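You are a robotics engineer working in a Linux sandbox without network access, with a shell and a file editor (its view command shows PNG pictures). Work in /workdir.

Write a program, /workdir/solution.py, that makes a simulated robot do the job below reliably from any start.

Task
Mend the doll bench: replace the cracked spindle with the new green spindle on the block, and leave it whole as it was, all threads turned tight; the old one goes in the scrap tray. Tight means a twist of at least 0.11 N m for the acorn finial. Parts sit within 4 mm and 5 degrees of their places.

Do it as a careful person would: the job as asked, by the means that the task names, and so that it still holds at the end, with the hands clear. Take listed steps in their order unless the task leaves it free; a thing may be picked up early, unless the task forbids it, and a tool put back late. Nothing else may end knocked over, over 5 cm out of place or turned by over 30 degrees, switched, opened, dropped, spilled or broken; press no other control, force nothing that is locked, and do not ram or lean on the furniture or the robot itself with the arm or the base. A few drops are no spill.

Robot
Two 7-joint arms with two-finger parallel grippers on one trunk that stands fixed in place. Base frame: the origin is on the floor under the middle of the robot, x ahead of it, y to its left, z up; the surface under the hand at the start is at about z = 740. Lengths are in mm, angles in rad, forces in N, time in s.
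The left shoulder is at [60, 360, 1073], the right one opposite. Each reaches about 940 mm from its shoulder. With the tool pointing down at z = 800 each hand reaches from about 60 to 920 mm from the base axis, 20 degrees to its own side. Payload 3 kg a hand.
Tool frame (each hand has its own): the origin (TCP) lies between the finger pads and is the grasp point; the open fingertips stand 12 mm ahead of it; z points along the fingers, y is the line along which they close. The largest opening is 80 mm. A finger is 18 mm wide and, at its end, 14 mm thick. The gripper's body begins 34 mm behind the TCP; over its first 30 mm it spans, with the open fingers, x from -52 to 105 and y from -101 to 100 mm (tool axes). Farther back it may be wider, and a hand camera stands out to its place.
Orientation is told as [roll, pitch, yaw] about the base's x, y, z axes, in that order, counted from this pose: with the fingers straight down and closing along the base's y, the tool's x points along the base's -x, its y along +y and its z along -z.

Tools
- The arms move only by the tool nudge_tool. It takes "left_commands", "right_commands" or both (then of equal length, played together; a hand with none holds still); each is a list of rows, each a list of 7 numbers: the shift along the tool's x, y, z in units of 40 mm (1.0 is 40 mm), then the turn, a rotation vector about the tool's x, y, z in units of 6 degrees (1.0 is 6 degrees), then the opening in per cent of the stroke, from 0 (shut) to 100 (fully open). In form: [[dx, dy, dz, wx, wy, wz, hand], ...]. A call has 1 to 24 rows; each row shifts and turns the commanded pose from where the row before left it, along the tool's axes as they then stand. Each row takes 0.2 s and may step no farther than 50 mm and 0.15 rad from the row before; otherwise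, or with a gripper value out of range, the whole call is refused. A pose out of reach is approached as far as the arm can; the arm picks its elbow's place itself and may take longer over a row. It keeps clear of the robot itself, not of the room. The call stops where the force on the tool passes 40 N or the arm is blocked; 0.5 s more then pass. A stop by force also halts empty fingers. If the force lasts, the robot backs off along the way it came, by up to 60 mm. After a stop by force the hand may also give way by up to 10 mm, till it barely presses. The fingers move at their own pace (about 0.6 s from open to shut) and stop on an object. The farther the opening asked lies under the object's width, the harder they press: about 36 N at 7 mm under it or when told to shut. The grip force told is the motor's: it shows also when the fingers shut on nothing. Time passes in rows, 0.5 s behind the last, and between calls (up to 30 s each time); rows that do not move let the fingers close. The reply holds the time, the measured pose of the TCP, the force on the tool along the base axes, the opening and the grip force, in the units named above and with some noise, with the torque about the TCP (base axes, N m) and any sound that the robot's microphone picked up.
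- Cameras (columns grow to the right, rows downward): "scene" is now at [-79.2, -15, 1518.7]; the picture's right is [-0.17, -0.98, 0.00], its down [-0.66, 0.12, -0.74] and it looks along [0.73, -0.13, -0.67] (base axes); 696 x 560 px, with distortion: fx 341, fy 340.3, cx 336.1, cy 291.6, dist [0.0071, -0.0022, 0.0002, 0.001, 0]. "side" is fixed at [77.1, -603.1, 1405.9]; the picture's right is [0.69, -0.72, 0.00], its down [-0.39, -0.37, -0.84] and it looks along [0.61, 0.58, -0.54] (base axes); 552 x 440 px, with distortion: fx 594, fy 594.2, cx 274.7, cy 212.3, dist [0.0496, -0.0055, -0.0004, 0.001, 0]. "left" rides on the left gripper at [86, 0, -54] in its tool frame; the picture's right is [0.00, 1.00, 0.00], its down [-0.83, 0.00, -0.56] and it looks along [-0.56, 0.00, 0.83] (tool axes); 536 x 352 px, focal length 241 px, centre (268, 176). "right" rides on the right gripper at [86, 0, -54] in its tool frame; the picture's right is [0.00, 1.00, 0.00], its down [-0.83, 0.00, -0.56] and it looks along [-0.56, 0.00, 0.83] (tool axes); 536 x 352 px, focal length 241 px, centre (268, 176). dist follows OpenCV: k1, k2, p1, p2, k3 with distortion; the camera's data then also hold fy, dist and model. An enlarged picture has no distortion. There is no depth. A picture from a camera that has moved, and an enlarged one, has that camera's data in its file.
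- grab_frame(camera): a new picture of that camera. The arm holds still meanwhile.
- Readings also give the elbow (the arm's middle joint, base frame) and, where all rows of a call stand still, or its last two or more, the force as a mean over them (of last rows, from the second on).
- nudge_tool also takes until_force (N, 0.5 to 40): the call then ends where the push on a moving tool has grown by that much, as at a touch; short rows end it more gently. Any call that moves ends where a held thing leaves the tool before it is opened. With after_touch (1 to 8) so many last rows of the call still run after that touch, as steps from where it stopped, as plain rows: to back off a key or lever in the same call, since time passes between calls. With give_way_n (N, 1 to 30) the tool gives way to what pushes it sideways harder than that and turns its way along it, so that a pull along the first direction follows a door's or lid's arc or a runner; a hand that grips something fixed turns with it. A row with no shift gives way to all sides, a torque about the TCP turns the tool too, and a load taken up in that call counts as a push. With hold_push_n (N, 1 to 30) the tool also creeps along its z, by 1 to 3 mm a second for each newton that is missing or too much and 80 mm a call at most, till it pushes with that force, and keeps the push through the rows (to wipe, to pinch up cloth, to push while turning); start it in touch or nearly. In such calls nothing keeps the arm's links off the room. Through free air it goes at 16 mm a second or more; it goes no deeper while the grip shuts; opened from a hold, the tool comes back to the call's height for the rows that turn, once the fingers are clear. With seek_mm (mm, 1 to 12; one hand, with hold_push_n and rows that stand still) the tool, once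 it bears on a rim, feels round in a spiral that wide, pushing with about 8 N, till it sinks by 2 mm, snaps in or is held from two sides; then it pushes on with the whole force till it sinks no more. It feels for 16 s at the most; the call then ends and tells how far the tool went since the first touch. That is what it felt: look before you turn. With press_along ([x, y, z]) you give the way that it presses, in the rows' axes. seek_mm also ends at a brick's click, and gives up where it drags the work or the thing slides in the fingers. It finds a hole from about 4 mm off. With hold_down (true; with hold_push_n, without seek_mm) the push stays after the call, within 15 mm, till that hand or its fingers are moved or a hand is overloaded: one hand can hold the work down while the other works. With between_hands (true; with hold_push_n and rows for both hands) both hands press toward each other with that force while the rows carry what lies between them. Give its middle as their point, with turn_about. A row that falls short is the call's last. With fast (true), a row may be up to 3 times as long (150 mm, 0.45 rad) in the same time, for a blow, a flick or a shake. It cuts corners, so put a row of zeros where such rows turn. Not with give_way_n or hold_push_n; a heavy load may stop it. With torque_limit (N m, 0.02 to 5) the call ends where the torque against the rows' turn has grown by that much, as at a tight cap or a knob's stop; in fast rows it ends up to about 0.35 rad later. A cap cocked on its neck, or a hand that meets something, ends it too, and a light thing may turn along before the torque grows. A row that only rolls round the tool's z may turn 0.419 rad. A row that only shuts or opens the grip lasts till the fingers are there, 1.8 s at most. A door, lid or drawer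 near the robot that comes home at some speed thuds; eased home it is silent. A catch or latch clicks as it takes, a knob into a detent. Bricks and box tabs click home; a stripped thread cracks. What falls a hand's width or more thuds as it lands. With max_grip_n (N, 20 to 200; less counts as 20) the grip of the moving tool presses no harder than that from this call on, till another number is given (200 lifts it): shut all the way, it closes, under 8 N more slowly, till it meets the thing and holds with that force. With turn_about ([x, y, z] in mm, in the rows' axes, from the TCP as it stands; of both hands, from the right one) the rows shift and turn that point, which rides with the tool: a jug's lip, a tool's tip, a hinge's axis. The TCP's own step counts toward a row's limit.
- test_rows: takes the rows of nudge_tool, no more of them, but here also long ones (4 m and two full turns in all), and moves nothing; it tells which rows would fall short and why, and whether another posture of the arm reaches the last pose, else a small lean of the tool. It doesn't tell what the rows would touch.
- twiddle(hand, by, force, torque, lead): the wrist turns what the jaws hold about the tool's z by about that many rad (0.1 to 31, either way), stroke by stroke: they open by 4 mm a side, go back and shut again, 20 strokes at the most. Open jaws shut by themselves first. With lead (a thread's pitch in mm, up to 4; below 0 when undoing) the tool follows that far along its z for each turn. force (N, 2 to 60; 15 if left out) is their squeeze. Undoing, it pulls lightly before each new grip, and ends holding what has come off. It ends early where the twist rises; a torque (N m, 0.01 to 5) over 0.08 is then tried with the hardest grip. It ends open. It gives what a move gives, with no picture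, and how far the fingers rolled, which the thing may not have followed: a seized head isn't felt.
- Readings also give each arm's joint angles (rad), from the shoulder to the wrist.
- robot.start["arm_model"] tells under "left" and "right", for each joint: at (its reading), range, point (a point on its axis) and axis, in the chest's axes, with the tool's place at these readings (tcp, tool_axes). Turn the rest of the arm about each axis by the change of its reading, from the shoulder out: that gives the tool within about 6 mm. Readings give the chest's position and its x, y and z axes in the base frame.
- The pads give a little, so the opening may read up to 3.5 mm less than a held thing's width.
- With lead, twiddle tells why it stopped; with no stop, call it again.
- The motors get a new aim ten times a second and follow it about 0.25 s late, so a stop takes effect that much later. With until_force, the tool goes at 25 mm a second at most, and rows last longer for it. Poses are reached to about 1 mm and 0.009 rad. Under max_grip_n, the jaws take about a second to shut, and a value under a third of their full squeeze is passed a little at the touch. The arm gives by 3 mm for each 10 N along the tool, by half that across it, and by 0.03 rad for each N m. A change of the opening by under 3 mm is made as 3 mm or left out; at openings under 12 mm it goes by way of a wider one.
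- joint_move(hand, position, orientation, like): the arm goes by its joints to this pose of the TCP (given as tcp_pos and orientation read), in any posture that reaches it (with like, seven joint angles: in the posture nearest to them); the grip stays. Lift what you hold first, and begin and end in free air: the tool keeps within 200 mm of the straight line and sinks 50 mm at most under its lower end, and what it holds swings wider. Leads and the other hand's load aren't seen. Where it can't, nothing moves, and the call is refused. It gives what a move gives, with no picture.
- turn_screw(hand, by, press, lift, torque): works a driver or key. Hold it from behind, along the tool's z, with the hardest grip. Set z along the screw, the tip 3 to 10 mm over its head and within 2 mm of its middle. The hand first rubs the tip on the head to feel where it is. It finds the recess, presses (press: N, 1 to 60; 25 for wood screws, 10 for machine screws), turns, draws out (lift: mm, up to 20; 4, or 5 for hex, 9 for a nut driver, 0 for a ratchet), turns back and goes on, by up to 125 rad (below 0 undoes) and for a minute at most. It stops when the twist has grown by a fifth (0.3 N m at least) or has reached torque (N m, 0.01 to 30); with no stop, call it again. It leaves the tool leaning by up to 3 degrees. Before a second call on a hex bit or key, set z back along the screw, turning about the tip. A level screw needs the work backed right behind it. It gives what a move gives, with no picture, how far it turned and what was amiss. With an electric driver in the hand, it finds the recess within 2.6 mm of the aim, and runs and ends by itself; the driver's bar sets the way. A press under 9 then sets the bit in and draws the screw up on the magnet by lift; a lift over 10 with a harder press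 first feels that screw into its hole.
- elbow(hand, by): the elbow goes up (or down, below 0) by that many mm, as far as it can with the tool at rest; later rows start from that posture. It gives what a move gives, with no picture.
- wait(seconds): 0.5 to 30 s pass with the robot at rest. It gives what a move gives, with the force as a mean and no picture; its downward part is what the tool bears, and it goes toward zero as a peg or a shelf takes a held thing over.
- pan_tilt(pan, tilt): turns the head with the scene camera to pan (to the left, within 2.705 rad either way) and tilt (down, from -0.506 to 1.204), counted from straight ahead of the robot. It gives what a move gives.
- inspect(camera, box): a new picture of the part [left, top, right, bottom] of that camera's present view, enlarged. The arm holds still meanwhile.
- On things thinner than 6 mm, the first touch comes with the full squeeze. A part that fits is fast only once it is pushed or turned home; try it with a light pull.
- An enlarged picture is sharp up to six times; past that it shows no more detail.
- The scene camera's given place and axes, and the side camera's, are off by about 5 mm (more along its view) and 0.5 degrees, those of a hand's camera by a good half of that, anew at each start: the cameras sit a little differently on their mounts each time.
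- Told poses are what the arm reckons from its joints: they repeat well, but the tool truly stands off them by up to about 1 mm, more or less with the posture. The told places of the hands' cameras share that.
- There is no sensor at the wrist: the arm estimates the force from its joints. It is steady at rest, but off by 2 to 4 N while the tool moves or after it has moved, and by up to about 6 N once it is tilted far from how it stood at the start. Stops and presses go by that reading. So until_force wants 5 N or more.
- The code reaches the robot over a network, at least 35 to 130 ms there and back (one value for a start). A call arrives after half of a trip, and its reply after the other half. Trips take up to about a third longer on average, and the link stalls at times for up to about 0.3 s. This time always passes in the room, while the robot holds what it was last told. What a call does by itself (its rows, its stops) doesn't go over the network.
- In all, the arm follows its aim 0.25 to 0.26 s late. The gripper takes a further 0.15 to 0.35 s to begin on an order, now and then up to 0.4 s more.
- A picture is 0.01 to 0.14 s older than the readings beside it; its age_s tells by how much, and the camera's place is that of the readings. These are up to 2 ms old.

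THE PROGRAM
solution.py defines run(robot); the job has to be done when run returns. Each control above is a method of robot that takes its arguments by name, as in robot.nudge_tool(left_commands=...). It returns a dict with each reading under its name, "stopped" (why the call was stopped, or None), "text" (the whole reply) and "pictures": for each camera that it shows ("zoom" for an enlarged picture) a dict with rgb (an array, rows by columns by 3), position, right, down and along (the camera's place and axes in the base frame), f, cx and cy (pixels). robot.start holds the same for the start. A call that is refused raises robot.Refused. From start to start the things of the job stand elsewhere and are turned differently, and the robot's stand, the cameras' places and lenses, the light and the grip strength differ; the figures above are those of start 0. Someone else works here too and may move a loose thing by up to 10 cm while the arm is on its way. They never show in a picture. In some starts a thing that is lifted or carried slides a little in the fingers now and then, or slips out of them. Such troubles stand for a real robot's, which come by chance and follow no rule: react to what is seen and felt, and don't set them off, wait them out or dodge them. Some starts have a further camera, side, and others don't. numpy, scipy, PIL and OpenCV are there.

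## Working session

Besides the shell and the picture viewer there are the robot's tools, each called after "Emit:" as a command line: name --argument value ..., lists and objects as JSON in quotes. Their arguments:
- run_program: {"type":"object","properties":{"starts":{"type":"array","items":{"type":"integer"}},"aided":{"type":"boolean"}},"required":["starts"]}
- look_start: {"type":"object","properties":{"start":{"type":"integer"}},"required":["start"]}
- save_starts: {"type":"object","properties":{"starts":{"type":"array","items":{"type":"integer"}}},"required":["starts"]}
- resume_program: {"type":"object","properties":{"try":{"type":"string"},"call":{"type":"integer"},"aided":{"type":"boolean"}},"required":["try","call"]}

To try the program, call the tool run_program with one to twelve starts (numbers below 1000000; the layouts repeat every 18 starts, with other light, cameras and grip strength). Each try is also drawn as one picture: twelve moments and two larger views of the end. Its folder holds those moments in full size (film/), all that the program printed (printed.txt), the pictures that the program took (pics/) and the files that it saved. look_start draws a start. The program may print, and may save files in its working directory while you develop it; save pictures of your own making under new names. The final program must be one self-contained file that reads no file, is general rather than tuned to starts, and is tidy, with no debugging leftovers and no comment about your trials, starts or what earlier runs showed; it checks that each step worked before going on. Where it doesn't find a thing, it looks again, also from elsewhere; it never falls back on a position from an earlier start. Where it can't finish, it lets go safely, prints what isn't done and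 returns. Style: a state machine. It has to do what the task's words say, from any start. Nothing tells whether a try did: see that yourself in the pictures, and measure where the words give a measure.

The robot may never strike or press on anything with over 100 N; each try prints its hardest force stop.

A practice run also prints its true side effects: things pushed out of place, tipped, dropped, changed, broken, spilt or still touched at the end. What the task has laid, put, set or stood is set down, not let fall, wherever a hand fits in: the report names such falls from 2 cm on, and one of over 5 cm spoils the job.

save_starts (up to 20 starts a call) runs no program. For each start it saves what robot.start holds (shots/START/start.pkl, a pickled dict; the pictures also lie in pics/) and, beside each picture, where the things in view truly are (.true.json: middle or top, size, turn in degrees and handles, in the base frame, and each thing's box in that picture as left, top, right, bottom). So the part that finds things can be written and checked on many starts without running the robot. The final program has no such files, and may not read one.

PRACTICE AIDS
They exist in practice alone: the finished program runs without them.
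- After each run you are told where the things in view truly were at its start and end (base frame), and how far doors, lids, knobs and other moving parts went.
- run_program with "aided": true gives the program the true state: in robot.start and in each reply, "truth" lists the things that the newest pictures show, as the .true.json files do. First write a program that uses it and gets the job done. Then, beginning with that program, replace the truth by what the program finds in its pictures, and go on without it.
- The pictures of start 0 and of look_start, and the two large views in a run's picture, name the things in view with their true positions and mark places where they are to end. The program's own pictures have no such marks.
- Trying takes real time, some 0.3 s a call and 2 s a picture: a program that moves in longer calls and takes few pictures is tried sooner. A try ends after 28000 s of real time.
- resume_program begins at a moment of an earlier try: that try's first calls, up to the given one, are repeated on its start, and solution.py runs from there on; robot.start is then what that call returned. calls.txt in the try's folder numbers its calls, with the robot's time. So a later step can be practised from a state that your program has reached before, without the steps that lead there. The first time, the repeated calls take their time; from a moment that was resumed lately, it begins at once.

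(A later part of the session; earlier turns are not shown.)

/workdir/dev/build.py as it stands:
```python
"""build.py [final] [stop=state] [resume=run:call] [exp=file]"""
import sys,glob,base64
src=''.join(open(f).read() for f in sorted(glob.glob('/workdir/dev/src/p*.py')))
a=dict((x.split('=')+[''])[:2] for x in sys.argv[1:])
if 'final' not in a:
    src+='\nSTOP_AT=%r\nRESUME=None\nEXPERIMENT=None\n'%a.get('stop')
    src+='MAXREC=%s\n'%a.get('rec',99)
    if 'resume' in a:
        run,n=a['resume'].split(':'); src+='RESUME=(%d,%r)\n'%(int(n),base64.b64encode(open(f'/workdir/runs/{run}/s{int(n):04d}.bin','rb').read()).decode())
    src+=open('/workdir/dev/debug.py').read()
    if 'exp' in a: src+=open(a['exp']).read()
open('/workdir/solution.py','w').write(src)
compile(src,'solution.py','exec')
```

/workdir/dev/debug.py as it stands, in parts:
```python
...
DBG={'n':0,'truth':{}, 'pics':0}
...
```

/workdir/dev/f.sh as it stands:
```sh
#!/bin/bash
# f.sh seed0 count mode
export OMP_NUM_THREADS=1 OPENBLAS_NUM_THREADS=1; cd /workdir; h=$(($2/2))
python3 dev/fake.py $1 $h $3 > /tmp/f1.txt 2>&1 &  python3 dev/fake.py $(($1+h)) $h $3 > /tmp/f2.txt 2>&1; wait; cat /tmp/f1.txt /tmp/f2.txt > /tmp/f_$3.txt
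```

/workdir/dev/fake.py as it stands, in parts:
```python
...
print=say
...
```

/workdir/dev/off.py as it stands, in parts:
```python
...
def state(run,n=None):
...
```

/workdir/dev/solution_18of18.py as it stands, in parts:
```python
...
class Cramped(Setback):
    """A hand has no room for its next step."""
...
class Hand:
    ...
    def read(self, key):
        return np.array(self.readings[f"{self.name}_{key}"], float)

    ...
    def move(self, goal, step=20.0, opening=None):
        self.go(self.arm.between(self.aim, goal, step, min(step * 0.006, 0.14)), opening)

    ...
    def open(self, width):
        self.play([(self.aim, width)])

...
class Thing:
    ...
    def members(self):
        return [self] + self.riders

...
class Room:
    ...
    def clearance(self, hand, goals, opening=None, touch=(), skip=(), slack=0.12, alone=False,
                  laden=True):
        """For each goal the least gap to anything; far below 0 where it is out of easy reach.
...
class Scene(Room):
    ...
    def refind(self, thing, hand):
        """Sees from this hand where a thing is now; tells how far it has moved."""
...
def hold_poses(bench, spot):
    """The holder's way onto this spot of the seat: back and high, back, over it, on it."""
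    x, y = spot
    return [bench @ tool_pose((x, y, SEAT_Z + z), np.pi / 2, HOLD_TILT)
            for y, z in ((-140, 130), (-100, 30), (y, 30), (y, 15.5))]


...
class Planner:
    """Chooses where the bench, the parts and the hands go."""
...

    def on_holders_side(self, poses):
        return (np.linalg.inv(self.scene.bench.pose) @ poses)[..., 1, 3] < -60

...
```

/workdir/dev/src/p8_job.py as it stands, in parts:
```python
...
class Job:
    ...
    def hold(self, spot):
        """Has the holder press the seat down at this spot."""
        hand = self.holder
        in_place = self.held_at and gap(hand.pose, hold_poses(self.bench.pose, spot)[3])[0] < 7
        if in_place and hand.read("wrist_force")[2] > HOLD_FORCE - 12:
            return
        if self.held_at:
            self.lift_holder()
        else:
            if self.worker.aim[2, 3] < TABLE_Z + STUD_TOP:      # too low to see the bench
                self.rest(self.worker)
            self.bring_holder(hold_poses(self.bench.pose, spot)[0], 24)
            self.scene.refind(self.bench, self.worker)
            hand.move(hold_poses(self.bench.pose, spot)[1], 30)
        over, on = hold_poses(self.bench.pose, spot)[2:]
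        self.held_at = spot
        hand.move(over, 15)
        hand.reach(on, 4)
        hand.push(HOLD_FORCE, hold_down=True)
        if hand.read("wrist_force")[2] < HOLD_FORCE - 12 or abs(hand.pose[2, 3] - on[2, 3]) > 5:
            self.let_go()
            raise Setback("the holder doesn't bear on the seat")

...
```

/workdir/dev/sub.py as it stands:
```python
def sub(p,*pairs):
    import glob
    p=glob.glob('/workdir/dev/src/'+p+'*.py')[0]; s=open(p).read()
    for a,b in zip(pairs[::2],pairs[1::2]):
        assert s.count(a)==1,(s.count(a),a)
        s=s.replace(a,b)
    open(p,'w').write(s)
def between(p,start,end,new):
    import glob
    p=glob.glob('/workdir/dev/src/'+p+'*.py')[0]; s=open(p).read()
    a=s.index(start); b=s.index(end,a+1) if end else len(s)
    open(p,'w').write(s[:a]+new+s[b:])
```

```bash
cd /workdir && dev/f.sh 200 54 move; awk '{print $3}' /tmp/f_move.txt | sort | uniq -c; grep -E 'FAIL|BAD|CRASH' /tmp/f_move.txt | cut -c1-330; python3 dev/build.py final; python3 - <<'E'
import ast,re,collections
s=open('/workdir/solution.py').read(); t=ast.parse(s)
names=collections.Counter(re.findall(r'\w+',s))
defs=[n.name for n in ast.walk(t) if isinstance(n,(ast.FunctionDef,ast.ClassDef))]+[x.id for n in t.body if isinstance(n,ast.Assign) for tg in n.targets for x in ast.walk(tg) if isinstance(x,ast.Name)]
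print('unused:',[d for d in defs if names[d]==1 and d.upper() not in names or names[d]==1 and d.isupper()])
print('suspicious:',re.findall(r'.*(?:truth|pickle|imwrite|imread|[^._\w]open\(|TODO|DBG|sleep).*',s))
E
diff dev/solution_18of18.py solution.py
```

```text
     54 OK
204 L6 OK 15s rows2530 home1/0 MOVE bench BUILD track<refind<fit_part [ 587. -324.] [ 604. -251.] ; BAD room left -9 [ 620. -205.  830.] hold<tightenx2 ; BAD room left -6 [ 620. -205.  836.] lift_holder<let_go<stand_by
210 L12 OK 16s rows2669 home1/0 MOVE bench BUILD track<refind<fit_part [ 637. -294.] [ 654. -336.] ; BAD reach left -0.0 [ 672. -289.  830.] hold<tightenx2
212 L14 OK 14s rows2648 home1/0 MOVE bench BUILD track<refind<fit_part [ 674. -213.] [ 717. -277.] ; BAD reach left -1.0 [ 738. -219.  845.] hold<tighten ; BAD reach left -1.0 [ 738. -232.  841.] hold<tighten ; BAD reach left -1.0 [ 738. -232.  830.] hold<tighten ; BAD reach left -1.0 [ 738. -232.  836.] lift_holder<let_go<stand
214 L16 OK 14s rows2458 home1/0 MOVE bench TAKE_APART track<refind<hold [ 655. -197.] [ 579. -176.] ; BAD room left -14 [ 607. -133.  830.] hold<take_apartx2 ; BAD room left -9 [ 607. -133.  836.] lift_holder<hold<pull ; BAD room left -9 [ 584. -148.  830.] hold<pullx2 ; BAD room left -14 [ 606. -136.  830.] hold<tightenx2 ; BAD
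232 L16 OK 14s rows2464 home1/0 MOVE bench BUILD track<refind<fit_part [ 654. -196.] [ 729. -236.] ; BAD reach left -1.0 [ 771. -123.  895.] hold<tighten ; BAD reach left -1.0 [ 766. -156.  845.] hold<tighten ; BAD reach left -1.0 [ 758. -196.  841.] hold<tighten ; BAD reach left -1.0 [ 758. -196.  830.] hold<tighten ; BAD reach
unused: []
suspicious: ['    def open(self, width):']
1725a1726,1727
>             if self.worker.aim[2, 3] < TABLE_Z + STUD_TOP:      # too low to see the bench
>                 self.rest(self.worker)
2010c2012
<         for share in (0.5, 0.75, 1, 1, 1, 1):
---
>         for share in (0.5, 0.7, 0.8, 0.9, 1, 1, 1, 1):
```

```bash
cd /workdir && python3 - <<'E'
exec(open('dev/sub.py').read())
sub('p8','''            self.scene.refind(self.bench, self.worker)
            hand.move(hold_poses(self.bench.pose, spot)[1], 30)
''','''            self.scene.refind(self.bench, self.worker)
            if not self.plan.can_hold(spot):
                raise Cramped("the holder can't get at the seat")
            hand.move(hold_poses(self.bench.pose, spot)[1], 30)
''')
sub('p7','''    def on_holders_side(self, poses):
''','''    def can_hold(self, spot):
        bench = self.scene.bench
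        room = self.scene.clearance(self.holder, hold_poses(bench.pose, spot)[1:], 24,
                                    skip=bench.members(), slack=0.02, alone=True)
        return room.min() > -12

    def on_holders_side(self, poses):
''')
E
awk 'length>100' dev/src/*.py; export OMP_NUM_THREADS=1 OPENBLAS_NUM_THREADS=1; (for s in 204 210 212; do python3 dev/fake.py $s 1 move; done > /tmp/m1) & (for s in 214 232; do python3 dev/fake.py $s 1 move; done > /tmp/m2); wait; cat /tmp/m1 /tmp/m2 | cut -c1-300
cat > /tmp/c.py <<'E'
exec(open('/workdir/dev/off.py').read())
out=[]
for f in sorted(glob.glob('/workdir/runs/0[456][1458]_*/log.txt')):
    run=f.split('/')[-2]; ns=[int(l.split()[4]) for l in open(f) if l.startswith(('== tighten','== inspect'))]
    rs=[]
    for n in ns[-2:]:
        try:
            job=state(run,n); p=Planner(job.scene,job.worker,job.holder); b=job.scene.bench
            rs.append(int(min(job.scene.clearance(job.holder,hold_poses(b.pose,s)[1:],24,skip=b.members(),slack=0.02,alone=True).min() for s in (p.thread_spot,p.pull_spot))))
        except Exception as e: rs.append(type(e).__name__)
    if rs: out.append(f'{run[:3]}/{run[-4:]}:{rs}')
print(' '.join(out))
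E
python3 /tmp/c.py; dev/f.sh 0 18 none; awk '{print $3,$7}' /tmp/f_none.txt | sort | uniq -c
```

```text
204 L6 OK 13s rows2530 home1/0 MOVE bench BUILD track<refind<fit_part [ 587. -324.] [ 604. -251.] ; BAD room left -9 [ 620. -205.  830.] hold<tightenx2 ; BAD room left -6 [ 620. -205.  836.] lift_holder<let_go<stand_by
210 L12 OK 15s rows2809 home1/0 MOVE bench BUILD track<refind<fit_part [ 637. -294.] [ 654. -336.] ; !! the holder can't get at the seat.
212 L14 OK 15s rows2791 home0/0 MOVE bench BUILD track<refind<fit_part [ 674. -213.] [ 717. -277.] ; !! the holder can't get at the seat.
214 L16 OK 14s rows2570 home1/0 MOVE bench TAKE_APART track<refind<hold [ 655. -197.] [ 579. -176.] ; !! the holder can't get at the seat.
232 L16 OK 14s rows2599 home0/0 MOVE bench BUILD track<refind<fit_part [ 654. -196.] [ 729. -236.] ; !! the holder can't get at the seat.
041/1016:[22, 22] 041/1018:[2, 8] 041/1019:[22, 22] 041/1020:[8, 9] 045/1021:[22, 22] 045/1022:[22, 22] 045/1023:[22, 22] 045/1024:[2, 2] 051/1025:[1, 1] 051/1027:[22, 22] 051/1028:[22, 22] 058/1026:[22] 064/1029:[22, 22] 064/1039:[22, 22] 064/2000:[21, 21] 064/2068:[0, 0] 065/2068:[0]
     18 OK 
```

```bash
cd /workdir && python3 dev/build.py final && cp -r dev/src dev/src_bak_2330; md5sum solution.py
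```

```text
83eb592000eab7180a760663070212f5  solution.py
```

Emit:
run_program --starts '[1058,1059,1060,1061,1062,1063,1064,1065,1066,1067,1068,1069]'

```text
start 1058: the program ran to its end; ended at 857 s after 440 calls; force stops 0; side effects: none; picture: runs/068_start1058/film.png
truly, at the start (base frame, mm): doll bench seat middle [693.0, -178.0, 841.0], turned -103.0 degrees; green spindle middle [736.0, -136.0, 857.0], turned -103.0 degrees; green spindle middle [728.0, -169.0, 857.0], turned -103.0 degrees; green spindle middle [636.0, -367.0, 806.0], turned -121.0 degrees; green spindle middle [713.0, -236.0, 857.0], turned -103.0 degrees; spindle rail middle [725.0, -186.0, 907.0], turned -103.0 degrees; yellow crest board middle [725.0, -186.0, 933.0], turned -103.0 degrees; acorn finial middle [745.0, -100.0, 946.0], turned -103.0 degrees; acorn finial middle [704.0, -272.0, 946.0], turned -103.0 degrees; cracked spindle middle [721.0, -202.0, 857.0], turned -103.0 degrees; doll scrap top [644.0, 194.0, 744.0], turned -114.0 degrees; scrap tray middle [644.0, 194.0, 756.0], turned -114.0 degrees
truly, at the end (base frame, mm): doll bench seat middle [694.0, -178.0, 841.0], turned -103.0 degrees; green spindle middle [738.0, -135.0, 857.0], turned -103.0 degrees; green spindle middle [730.0, -168.0, 857.0], turned -103.0 degrees; green spindle middle [722.0, -202.0, 857.0], turned -33.0 degrees; green spindle middle [715.0, -235.0, 857.0], turned -103.0 degrees; spindle rail middle [726.0, -185.0, 907.0], turned -103.0 degrees; yellow crest board middle [726.0, -185.0, 933.0], turned -103.0 degrees; acorn finial middle [746.0, -99.0, 946.0], turned -43.0 degrees; acorn finial middle [706.0, -271.0, 946.0], turned 118.0 degrees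; cracked spindle middle [660.0, 192.0, 750.0], turned -46.0 degrees; doll scrap top [650.0, 199.0, 744.0], turned -113.0 degrees
truly, parts that move: kit box inner wall turns from 90 (shut) to 0 (open) degrees: -0 at the start, -0 to -0 on the way, -0 at the end
The bench is mended.

start 1059: the program ran to its end; ended at 843 s after 417 calls; force stops 0; side effects: none; picture: runs/068_start1059/film.png
truly, at the start (base frame, mm): doll bench seat middle [725.0, -58.0, 841.0], turned -131.0 degrees; green spindle middle [783.0, -41.0, 857.0], turned -131.0 degrees; green spindle middle [760.0, -67.0, 857.0], turned -131.0 degrees; green spindle middle [626.0, -368.0, 806.0], turned -107.0 degrees; green spindle middle [716.0, -118.0, 857.0], turned -131.0 degrees; spindle rail middle [749.0, -79.0, 907.0], turned -131.0 degrees; yellow crest board middle [749.0, -79.0, 933.0], turned -131.0 degrees; acorn finial middle [807.0, -13.0, 946.0], turned -131.0 degrees; acorn finial middle [691.0, -146.0, 946.0], turned -131.0 degrees; cracked spindle middle [738.0, -92.0, 857.0], turned -131.0 degrees; doll scrap top [688.0, 216.0, 744.0], turned -105.0 degrees; scrap tray middle [688.0, 216.0, 756.0], turned -105.0 degrees; block middle [618.0, -395.0, 752.0], turned -107.0 degrees
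truly, at the end (base frame, mm): doll bench seat middle [726.0, -58.0, 841.0], turned -131.0 degrees; green spindle middle [784.0, -41.0, 857.0], turned -131.0 degrees; green spindle middle [761.0, -66.0, 857.0], turned -131.0 degrees; green spindle middle [739.0, -92.0, 857.0], turned -33.0 degrees; green spindle middle [716.0, -117.0, 857.0], turned -131.0 degrees; spindle rail middle [750.0, -79.0, 907.0], turned -131.0 degrees; yellow crest board middle [750.0, -79.0, 933.0], turned -131.0 degrees; acorn finial middle [808.0, -13.0, 946.0], turned -135.0 degrees; acorn finial middle [692.0, -145.0, 946.0], turned -152.0 degrees; cracked spindle middle [688.0, 214.0, 750.0], turned -18.0 degrees; doll scrap top [688.0, 216.0, 744.0], turned -105.0 degrees
truly, parts that move: kit box inner wall turns from 90 (shut) to 0 (open) degrees: -0 at the start, -0 to -0 on the way, -0 at the end
The bench is mended.

start 1060: the program ran to its end; ended at 653 s after 442 calls; force stops 0; side effects: none; picture: runs/068_start1060/film.png
truly, at the start (base frame, mm): doll bench seat middle [799.0, -245.0, 841.0], turned -106.0 degrees; green spindle middle [845.0, -205.0, 857.0], turned -106.0 degrees; green spindle middle [835.0, -237.0, 857.0], turned -106.0 degrees; green spindle middle [524.0, -326.0, 806.0], turned -94.0 degrees; green spindle middle [817.0, -303.0, 857.0], turned -106.0 degrees; spindle rail middle [831.0, -254.0, 907.0], turned -106.0 degrees; yellow crest board middle [831.0, -254.0, 933.0], turned -106.0 degrees; acorn finial middle [854.0, -169.0, 946.0], turned -106.0 degrees; acorn finial middle [807.0, -338.0, 946.0], turned -106.0 degrees; cracked spindle middle [826.0, -270.0, 857.0], turned -106.0 degrees; doll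 scrap top [591.0, 26.0, 744.0], turned 151.0 degrees; block middle [522.0, -354.0, 752.0], turned -94.0 degrees; scrap tray middle [591.0, 26.0, 756.0], turned 151.0 degrees
truly, at the end (base frame, mm): doll bench seat middle [631.0, -247.0, 841.0], turned -10.0 degrees; green spindle middle [586.0, -206.0, 857.0], turned -10.0 degrees; green spindle middle [620.0, -212.0, 857.0], turned -10.0 degrees; green spindle middle [524.0, -326.0, 806.0], turned -94.0 degrees; green spindle middle [687.0, -223.0, 857.0], turned -10.0 degrees; spindle rail middle [637.0, -215.0, 907.0], turned -10.0 degrees; yellow crest board middle [637.0, -215.0, 933.0], turned -10.0 degrees; acorn finial middle [550.0, -200.0, 946.0], turned -10.0 degrees; acorn finial middle [723.0, -230.0, 946.0], turned -10.0 degrees; cracked spindle middle [653.0, -217.0, 857.0], turned -10.0 degrees; doll scrap top [591.0, 26.0, 744.0], turned 151.0 degrees
o turn the bench to suit both hands: the right hand can't get at the crest board.
Trying to shift the bench to where there is room: the right hand can't get at the crest board.
Trying to take off the finials, the crest board and the rail: the holder doesn't bear on the seat.
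Trying to take off the finials, the crest board and the rail: the holder doesn't bear on the seat.
Trying to take off the finials, the crest board and the rail: the holder doesn't bear on the seat.
Trying to take off the finials, the crest board and the rail: the holder doesn't bear on the seat.
Trying to take off the finials, the crest board and the rail: the holder doesn't bear on the seat.
Trying to take off the finials, the crest board and the rail: the holder doesn't bear on the seat.
Trying to take off the finials, the crest board and the rail: the holder doesn't bear on the seat.
Trying to take off the finials, the crest board and the rail: the holder doesn't bear on the seat.
Trying to take off the finials, the crest board and the rail: the holder doesn't bear on the seat.
Trying to take off the finials, the crest board and the rail: the holder doesn't bear on the seat.
Trying to take off the finials, the crest board and the rail: the holder doesn't bear on the seat.
Trying to take off the finials, the crest board and the rail: the holder doesn't bear on the seat.
Trying to take off the finials, the crest board and the rail: the holder doesn't bear on the seat.
Trying to take off the finials, the crest board and the rail: the holder doesn't bear on the seat.
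Trying to take off the finials, the crest board and the rail: the holder doesn't bear on the seat.
Trying to take off the finials, the crest board and the rail: the holder doesn't bear on the seat.
Trying to take off the finials, the crest board and the rail: the holder doesn't bear on the seat.
Trying to take off the finials, the crest board and the rail: the holder doesn't bear on the seat.
Trying to take off the finials, the crest board and the rail: the holder doesn't bear on the seat.
Trying to take off the finials, the crest board and the rail: the holder doesn't bear on the seat.
Not done: take off the finials, the crest board and the rail; pull out the cracked spindle; lay the cracked spindle in the tray; fit the new spindle, the rail, the crest board and the finials; check the part last fitted; take back a part that doesn't sit right; tighten the finials; check that all parts sit right; stand the bench as it stood

start 1061: the program ran to its end; ended at 839 s after 422 calls; force stops 0; side effects: none; picture: runs/068_start1061/film.png
truly, at the start (base frame, mm): doll bench seat middle [551.0, -179.0, 841.0], turned -61.0 degrees; green spindle middle [555.0, -118.0, 857.0], turned -61.0 degrees; green spindle middle [572.0, -148.0, 857.0], turned -61.0 degrees; green spindle middle [465.0, -377.0, 806.0], turned -117.0 degrees; green spindle middle [605.0, -208.0, 857.0], turned -61.0 degrees; spindle rail middle [580.0, -163.0, 907.0], turned -61.0 degrees; yellow crest board middle [580.0, -163.0, 933.0], turned -61.0 degrees; acorn finial middle [537.0, -86.0, 946.0], turned -61.0 degrees; acorn finial middle [622.0, -240.0, 946.0], turned -61.0 degrees; cracked spindle middle [588.0, -178.0, 857.0], turned -61.0 degrees; doll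 scrap top [572.0, 52.0, 744.0], turned 128.0 degrees; block middle [453.0, -402.0, 752.0], turned -117.0 degrees
truly, at the end (base frame, mm): doll bench seat middle [554.0, -178.0, 841.0], turned -61.0 degrees; green spindle middle [557.0, -118.0, 857.0], turned -61.0 degrees; green spindle middle [574.0, -148.0, 857.0], turned -61.0 degrees; green spindle middle [590.0, -178.0, 857.0], turned 28.0 degrees; green spindle middle [607.0, -207.0, 857.0], turned -61.0 degrees; spindle rail middle [582.0, -163.0, 907.0], turned -61.0 degrees; yellow crest board middle [582.0, -162.0, 933.0], turned -61.0 degrees; acorn finial middle [539.0, -86.0, 946.0], turned -13.0 degrees; acorn finial middle [625.0, -239.0, 946.0], turned -11.0 degrees; cracked spindle middle [573.0, 51.0, 750.0], turned -146.0 degrees; doll scrap top [575.0, 48.0, 744.0], turned 128.0 degrees; block middle [453.0, -402.0, 752.0], turned -117.0 degrees; red jar middle [475.0, 470.0, 755.0], turned -90.0 degrees
The bench is mended.

start 1062: the program ran to its end; ended at 842 s after 427 calls; force stops 0; side effects: none; picture: runs/068_start1062/film.png
truly, at the start (base frame, mm): doll bench seat middle [657.0, -183.0, 841.0], turned -39.0 degrees; green spindle middle [638.0, -126.0, 857.0], turned -39.0 degrees; green spindle middle [665.0, -147.0, 857.0], turned -39.0 degrees; green spindle middle [636.0, -427.0, 806.0], turned -113.0 degrees; green spindle middle [717.0, -190.0, 857.0], turned -39.0 degrees; spindle rail middle [678.0, -158.0, 907.0], turned -39.0 degrees; yellow crest board middle [678.0, -158.0, 933.0], turned -39.0 degrees; acorn finial middle [610.0, -103.0, 946.0], turned -39.0 degrees; acorn finial middle [746.0, -214.0, 946.0], turned -39.0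 degrees; cracked spindle middle [691.0, -169.0, 857.0], turned -39.0 degrees; doll scrap top [668.0, 129.0, 744.0], turned -57.0 degrees; scrap tray middle [668.0, 129.0, 756.0], turned -57.0 degrees; blue jar middle [675.0, 410.0, 755.0], turned -90.0 degrees; red jar middle [575.0, 420.0, 755.0], turned -90.0 degrees; flask middle [776.0, 407.0, 751.0], turned -82.0 degrees
truly, at the end (base frame, mm): doll bench seat middle [659.0, -182.0, 841.0], turned -39.0 degrees; green spindle middle [640.0, -125.0, 857.0], turned -39.0 degrees; green spindle middle [666.0, -146.0, 857.0], turned -39.0 degrees; green spindle middle [692.0, -168.0, 857.0], turned 51.0 degrees; green spindle middle [719.0, -189.0, 857.0], turned -39.0 degrees; spindle rail middle [679.0, -158.0, 907.0], turned -39.0 degrees; yellow crest board middle [679.0, -157.0, 933.0], turned -39.0 degrees; acorn finial middle [611.0, -102.0, 946.0], turned 51.0 degrees; acorn finial middle [748.0, -213.0, 946.0], turned -131.0 degrees; cracked spindle middle [667.0, 134.0, 750.0], turned 29.0 degrees; doll scrap top [665.0, 134.0, 744.0], turned -57.0 degrees
The bench is mended.

start 1063: the program ran to its end; ended at 1094 s after 732 calls; force stops 0; side effects: none; picture: runs/068_start1063/film.png
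truly, at the start (base frame, mm): doll bench seat middle [570.0, -192.0, 841.0], turned -81.0 degrees; green spindle middle [593.0, -137.0, 857.0], turned -81.0 degrees; green spindle middle [599.0, -170.0, 857.0], turned -81.0 degrees; green spindle middle [658.0, -365.0, 806.0], turned -80.0 degrees; green spindle middle [610.0, -238.0, 857.0], turned -81.0 degrees; spindle rail middle [602.0, -187.0, 907.0], turned -81.0 degrees; yellow crest board middle [602.0, -187.0, 933.0], turned -81.0 degrees; acorn finial middle [588.0, -100.0, 946.0], turned -81.0 degrees; acorn finial middle [616.0, -274.0, 946.0], turned -81.0 degrees; cracked spindle middle [604.0, -204.0, 857.0], turned -81.0 degrees; doll scrap top [738.0, -115.0, 744.0], turned -91.0 degrees
truly, at the end (base frame, mm): doll bench seat middle [549.0, -172.0, 841.0], turned 180.0 degrees; green spindle middle [600.0, -205.0, 857.0], turned 180.0 degrees; green spindle middle [566.0, -205.0, 857.0], turned 180.0 degrees; green spindle middle [658.0, -366.0, 806.0], turned -80.0 degrees; green spindle middle [498.0, -204.0, 857.0], turned 180.0 degrees; spindle rail middle [555.0, -298.0, 760.0], turned 138.0 degrees; yellow crest board middle [719.0, -500.0, 760.0], turned -150.0 degrees; acorn finial middle [480.0, -420.0, 756.0], turned 133.0 degrees; acorn finial middle [480.0, -499.0, 756.0], turned 95.0 degrees; cracked spindle middle [532.0, -205.0, 857.0], turned 180.0 degrees; doll scrap top [738.0, -115.0, 744.0], turned -91.0 degrees; red jar middle [525.0, 470.0, 755.0], turned -90.0 degrees
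Trying to take off the finials, the crest board and the rail: the right hand was stopped: stopped in row 8 (right hand): the held thing left the tool; the commanded pose is now the measured one.
Trying to fetch a part that has gone astray: the rail doesn't stand as it was left.
Trying to fetch a part that has gone astray: the rail doesn't stand as it was left.
Trying to fetch a part that has gone astray: the rail doesn't stand as it was left.
Trying to fetch a part that has gone astray: the rail doesn't stand as it was left.
Trying to fetch a part that has gone astray: the rail doesn't stand as it was left.
Trying to fetch a part that has gone astray: the rail doesn't stand as it was left.
Trying to fetch a part that has gone astray: the rail doesn't stand as it was left.
Trying to fetch a part that has gone astray: the rail doesn't stand as it was left.
Trying to fetch a part that has gone astray: the rail doesn't stand as it was left.
Trying to fetch a part that has gone astray: the rail doesn't stand as it was left.
Trying to fetch a part that has gone astray: the rail doesn't stand as it was left.
Trying to fetch a part that has gone astray: the rail doesn't stand as it was left.
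Trying to fetch a part that has gone astray: the rail doesn't stand as it was left.
Trying to fetch a part that has gone astray: the rail doesn't stand as it was left.
Trying to fetch a part that has gone astray: the rail doesn't stand as it was left.
Trying to fetch a part that has gone astray: the rail doesn't stand as it was left.
Trying to fetch a part that has gone astray: the rail doesn't stand as it was left.
Trying to fetch a part that has gone astray: the rail doesn't stand as it was left.
Trying to fetch a part that has gone astray: the rail doesn't stand as it was left.
Trying to fetch a part that has gone astray: the rail doesn't stand as it was left.
Not done: take off the finials, the crest board and the rail; pull out the cracked spindle; lay the cracked spindle in the tray; fit the new spindle, the rail, the crest board and the finials; check the part last fitted; take back a part that doesn't sit right; tighten the finials; check that all parts sit right; stand the bench as it stood

start 1064: the program ran to its end; ended at 868 s after 434 calls; force stops 0; side effects: none; picture: runs/068_start1064/film.png
truly, at the start (base frame, mm): doll bench seat middle [665.0, -176.0, 841.0], turned -53.0 degrees; green spindle middle [660.0, -116.0, 857.0], turned -53.0 degrees; green spindle middle [681.0, -143.0, 857.0], turned -53.0 degrees; green spindle middle [609.0, -466.0, 806.0], turned -54.0 degrees; green spindle middle [722.0, -197.0, 857.0], turned -53.0 degrees; spindle rail middle [691.0, -156.0, 907.0], turned -53.0 degrees; yellow crest board middle [691.0, -156.0, 933.0], turned -53.0 degrees; acorn finial middle [638.0, -86.0, 946.0], turned -53.0 degrees; acorn finial middle [744.0, -226.0, 946.0], turned -53.0 degrees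; cracked spindle middle [701.0, -170.0, 857.0], turned -53.0 degrees; doll scrap top [657.0, 92.0, 744.0], turned -79.0 degrees
truly, at the end (base frame, mm): doll bench seat middle [665.0, -176.0, 841.0], turned -53.0 degrees; green spindle middle [660.0, -116.0, 857.0], turned -53.0 degrees; green spindle middle [680.0, -143.0, 857.0], turned -53.0 degrees; green spindle middle [701.0, -170.0, 857.0], turned 127.0 degrees; green spindle middle [721.0, -197.0, 857.0], turned -53.0 degrees; spindle rail middle [691.0, -156.0, 907.0], turned -53.0 degrees; yellow crest board middle [691.0, -156.0, 933.0], turned -53.0 degrees; acorn finial middle [638.0, -86.0, 946.0], turned 1.0 degrees; acorn finial middle [744.0, -226.0, 946.0], turned -139.0 degrees; cracked spindle middle [659.0, 95.0, 750.0], turned -173.0 degrees; doll scrap top [658.0, 89.0, 744.0], turned -79.0 degrees; red jar middle [475.0, 370.0, 755.0], turned -90.0 degrees; kit box left front ear middle [426.0, 524.0, 741.0], turned to -0.0 degrees (shut 90.0, open 0.0)
truly, parts that move: kit box left front ear turns from 90 (shut) to 0 (open) degrees: -0 at the start, -0 to -0 on the way, -0 at the end; kit box inner wall turns from 90 (shut) to 0 (open) degrees: -0 at the start, -0 to -0 on the way, -0 at the end
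The bench is mended.

start 1065: the program ran to its end; ended at 850 s after 467 calls; force stops 0; side effects: none; picture: runs/068_start1065/film.png
truly, at the start (base frame, mm): doll bench seat middle [677.0, -32.0, 841.0], turned -133.0 degrees; green spindle middle [736.0, -17.0, 857.0], turned -133.0 degrees; green spindle middle [712.0, -42.0, 857.0], turned -133.0 degrees; green spindle middle [682.0, -189.0, 806.0], turned -95.0 degrees; green spindle middle [665.0, -91.0, 857.0], turned -133.0 degrees; spindle rail middle [700.0, -54.0, 907.0], turned -133.0 degrees; yellow crest board middle [700.0, -54.0, 933.0], turned -133.0 degrees; acorn finial middle [761.0, 10.0, 946.0], turned -133.0 degrees; acorn finial middle [640.0, -118.0, 946.0], turned -133.0 degrees; cracked spindle middle [689.0, -67.0, 857.0], turned -133.0 degrees; doll scrap top [691.0, 202.0, 744.0], turned -129.0 degrees; block middle [680.0, -217.0, 752.0], turned -95.0 degrees
truly, at the end (base frame, mm): doll bench seat middle [677.0, -31.0, 841.0], turned -134.0 degrees; green spindle middle [736.0, -17.0, 857.0], turned -134.0 degrees; green spindle middle [713.0, -42.0, 857.0], turned -134.0 degrees; green spindle middle [689.0, -66.0, 857.0], turned -55.0 degrees; green spindle middle [665.0, -91.0, 857.0], turned -134.0 degrees; spindle rail middle [701.0, -54.0, 907.0], turned 46.0 degrees; yellow crest board middle [701.0, -54.0, 933.0], turned -134.0 degrees; acorn finial middle [762.0, 10.0, 946.0], turned -98.0 degrees; acorn finial middle [640.0, -117.0, 946.0], turned -16.0 degrees; cracked spindle middle [703.0, 195.0, 750.0], turned -63.0 degrees; doll scrap top [695.0, 204.0, 744.0], turned -129.0 degrees
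Trying to take off the finials, the crest board and the rail: the right hand was stopped: stopped in row 16 (right hand): the held thing left the tool; the commanded pose is now the measured one.
Trying to fit the new spindle, the rail, the crest board and the finials: the right hand was stopped: stopped in row 4 (right hand): the held thing left the tool; the commanded pose is now the measured one.
The bench is mended.

start 1066: the program ran to its end; ended at 837 s after 417 calls; force stops 0; side effects: none; picture: runs/068_start1066/film.png
truly, at the start (base frame, mm): doll bench seat middle [595.0, -128.0, 841.0], turned -34.0 degrees; green spindle middle [571.0, -72.0, 857.0], turned -34.0 degrees; green spindle middle [599.0, -92.0, 857.0], turned -34.0 degrees; green spindle middle [539.0, -293.0, 806.0], turned -78.0 degrees; green spindle middle [655.0, -130.0, 857.0], turned -34.0 degrees; spindle rail middle [613.0, -101.0, 907.0], turned -34.0 degrees; yellow crest board middle [613.0, -101.0, 933.0], turned -34.0 degrees; acorn finial middle [541.0, -51.0, 946.0], turned -34.0 degrees; acorn finial middle [686.0, -151.0, 946.0], turned -34.0 degrees; cracked spindle middle [627.0, -111.0, 857.0], turned -34.0 degrees; doll scrap top [571.0, 107.0, 744.0], turned 154.0 degrees; block middle [545.0, -320.0, 752.0], turned -78.0 degrees; scrap tray middle [571.0, 107.0, 756.0], turned 154.0 degrees
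truly, at the end (base frame, mm): doll bench seat middle [594.0, -127.0, 841.0], turned -35.0 degrees; green spindle middle [570.0, -71.0, 857.0], turned -35.0 degrees; green spindle middle [598.0, -91.0, 857.0], turned -35.0 degrees; green spindle middle [626.0, -110.0, 857.0], turned 66.0 degrees; green spindle middle [654.0, -129.0, 857.0], turned -35.0 degrees; spindle rail middle [612.0, -100.0, 907.0], turned -35.0 degrees; yellow crest board middle [612.0, -100.0, 933.0], turned -35.0 degrees; acorn finial middle [540.0, -50.0, 946.0], turned -64.0 degrees; acorn finial middle [685.0, -150.0, 946.0], turned 118.0 degrees; cracked spindle middle [571.0, 106.0, 750.0], turned -119.0 degrees; doll scrap top [579.0, 103.0, 744.0], turned 155.0 degrees
The bench is mended.

start 1067: the program ran to its end; ended at 839 s after 429 calls; force stops 0; side effects: none; picture: runs/068_start1067/film.png
truly, at the start (base frame, mm): doll bench seat middle [617.0, -216.0, 841.0], turned -71.0 degrees; green spindle middle [631.0, -157.0, 857.0], turned -71.0 degrees; green spindle middle [642.0, -190.0, 857.0], turned -71.0 degrees; green spindle middle [737.0, -410.0, 806.0], turned -95.0 degrees; green spindle middle [665.0, -254.0, 857.0], turned -71.0 degrees; spindle rail middle [648.0, -206.0, 907.0], turned -71.0 degrees; yellow crest board middle [648.0, -206.0, 933.0], turned -71.0 degrees; acorn finial middle [619.0, -122.0, 946.0], turned -71.0 degrees; acorn finial middle [677.0, -289.0, 946.0], turned -71.0 degrees; cracked spindle middle [654.0, -222.0, 857.0], turned -71.0 degrees; doll scrap top [810.0, -184.0, 744.0], turned -82.0 degrees
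truly, at the end (base frame, mm): doll bench seat middle [617.0, -216.0, 841.0], turned -71.0 degrees; green spindle middle [632.0, -158.0, 857.0], turned -71.0 degrees; green spindle middle [642.0, -190.0, 857.0], turned -71.0 degrees; green spindle middle [653.0, -222.0, 857.0], turned -31.0 degrees; green spindle middle [664.0, -254.0, 857.0], turned -71.0 degrees; spindle rail middle [648.0, -206.0, 907.0], turned -71.0 degrees; yellow crest board middle [648.0, -206.0, 933.0], turned -71.0 degrees; acorn finial middle [620.0, -123.0, 946.0], turned 22.0 degrees; acorn finial middle [676.0, -289.0, 946.0], turned -143.0 degrees; cracked spindle middle [796.0, -188.0, 750.0], turned 164.0 degrees; doll scrap top [808.0, -189.0, 744.0], turned -82.0 degrees
The bench is mended.

start 1068: the program ran to its end; ended at 1302 s after 761 calls; force stops 1, the hardest at 57 N; side effects: none; picture: runs/068_start1068/film.png
truly, at the start (base frame, mm): doll bench seat middle [648.0, -252.0, 841.0], turned -39.0 degrees; green spindle middle [629.0, -194.0, 857.0], turned -39.0 degrees; green spindle middle [655.0, -216.0, 857.0], turned -39.0 degrees; green spindle middle [698.0, -437.0, 806.0], turned -51.0 degrees; green spindle middle [708.0, -259.0, 857.0], turned -39.0 degrees; spindle rail middle [668.0, -227.0, 907.0], turned -39.0 degrees; yellow crest board middle [668.0, -227.0, 933.0], turned -39.0 degrees; acorn finial middle [600.0, -171.0, 946.0], turned -39.0 degrees; acorn finial middle [736.0, -282.0, 946.0], turned -39.0 degrees; cracked spindle middle [681.0, -237.0, 857.0], turned -39.0 degrees; doll scrap top [654.0, -20.0, 744.0], turned -91.0 degrees
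truly, at the end (base frame, mm): doll bench seat middle [649.0, -251.0, 841.0], turned -40.0 degrees; green spindle middle [631.0, -193.0, 857.0], turned -40.0 degrees; green spindle middle [657.0, -215.0, 857.0], turned -40.0 degrees; green spindle middle [683.0, -236.0, 857.0], turned 171.0 degrees; green spindle middle [709.0, -258.0, 857.0], turned -40.0 degrees; spindle rail middle [669.0, -226.0, 907.0], turned -40.0 degrees; yellow crest board middle [670.0, -226.0, 933.0], turned -40.0 degrees; acorn finial middle [602.0, -169.0, 946.0], turned -36.0 degrees; acorn finial middle [738.0, -282.0, 946.0], turned -104.0 degrees; cracked spindle middle [654.0, -14.0, 750.0], turned -4.0 degrees; doll scrap top [655.0, -15.0, 744.0], turned -91.0 degrees
Trying to fit the new spindle, the rail, the crest board and the finials: the right hand was stopped: stopped in row 6 (right hand): the held thing left the tool; the commanded pose is now the measured one.
Trying to fetch a part that has gone astray: the right hand can't get at the finial.
Trying to fetch a part that has gone astray: the right hand can't get at the finial.
Trying to fetch a part that has gone astray: the right hand was stopped: stopped in row 2 (right hand): the force on the tool passed its limit at 57 N (the readings are from after the stop); the commanded pose is now the measured one.
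Trying to fetch a part that has gone astray: the finial lies after all.
Trying to fetch a part that has gone astray: the finial lies after all.
Trying to fetch a part that has gone astray: the finial lies after all.
Trying to fetch a part that has gone astray: the finial doesn't stand as it was left.
The bench is mended.

start 1069: the program ran to its end; ended at 853 s after 553 calls; force stops 1, the hardest at 40 N; side effects: none; picture: runs/068_start1069/film.png
truly, at the start (base frame, mm): doll bench seat middle [722.0, -269.0, 841.0], turned -151.0 degrees; green spindle middle [782.0, -273.0, 857.0], turned -151.0 degrees; green spindle middle [752.0, -289.0, 857.0], turned -151.0 degrees; green spindle middle [748.0, -467.0, 806.0], turned -119.0 degrees; green spindle middle [693.0, -322.0, 857.0], turned -151.0 degrees; spindle rail middle [738.0, -298.0, 907.0], turned -151.0 degrees; yellow crest board middle [738.0, -298.0, 933.0], turned -151.0 degrees; acorn finial middle [814.0, -255.0, 946.0], turned -151.0 degrees; acorn finial middle [661.0, -341.0, 946.0], turned -151.0 degrees; cracked spindle middle [723.0, -306.0, 857.0], turned -151.0 degrees; doll scrap top [734.0, -28.0, 744.0], turned 171.0 degrees
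truly, at the end (base frame, mm): doll bench seat middle [623.0, -269.0, 841.0], turned 180.0 degrees; green spindle middle [674.0, -302.0, 857.0], turned 180.0 degrees; green spindle middle [640.0, -302.0, 857.0], turned 180.0 degrees; green spindle middle [606.0, -301.0, 857.0], turned -141.0 degrees; green spindle middle [572.0, -301.0, 857.0], turned 180.0 degrees; spindle rail middle [623.0, -301.0, 907.0], turned 180.0 degrees; yellow crest board middle [623.0, -301.0, 933.0], turned 180.0 degrees; acorn finial middle [680.0, -600.0, 756.0], turned 92.0 degrees; acorn finial middle [573.0, -519.0, 752.0], turned 59.0 degrees; cracked spindle middle [733.0, -26.0, 750.0], turned -101.0 degrees; doll scrap top [737.0, -29.0, 744.0], turned 171.0 degrees
Trying to fit the new spindle, the rail, the crest board and the finials: the finial doesn't stand as it was left.
Trying to fetch a part that has gone astray: the finial lies after all.
Trying to fetch a part that has gone astray: the finial stands after all.
Trying to fit the new spindle, the rail, the crest board and the finials: the finial lies after all.
Trying to fetch a part that has gone astray: the finial stands after all.
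Trying to fit the new spindle, the rail, the crest board and the finials: the finial lies after all.
Trying to fetch a part that has gone astray: the finial stands after all.
Trying to fit the new spindle, the rail, the crest board and the finials: the finial lies after all.
Trying to fetch a part that has gone astray: the finial stands after all.
Trying to fit the new spindle, the rail, the crest board and the finials: the finial lies after all.
Trying to fetch a part that has gone astray: the finial stands after all.
Trying to fit the new spindle, the rail, the crest board and the finials: the finial lies after all.
Trying to fetch a part that has gone astray: the finial stands after all.
Trying to fit the new spindle, the rail, the crest board and the finials: the finial lies after all.
Trying to fetch a part that has gone astray: the finial stands after all.
Trying to fit the new spindle, the rail, the crest board and the finials: the finial lies after all.
Trying to fetch a part that has gone astray: the finial stands after all.
Trying to fit the new spindle, the rail, the crest board and the finials: the finial lies after all.
Trying to fetch a part that has gone astray: the finial stands after all.
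Not done: fit the new spindle, the rail, the crest board and the finials; check the part last fitted; take back a part that doesn't sit right; tighten the finials; check that all parts sit right; stand the bench as it stood
```

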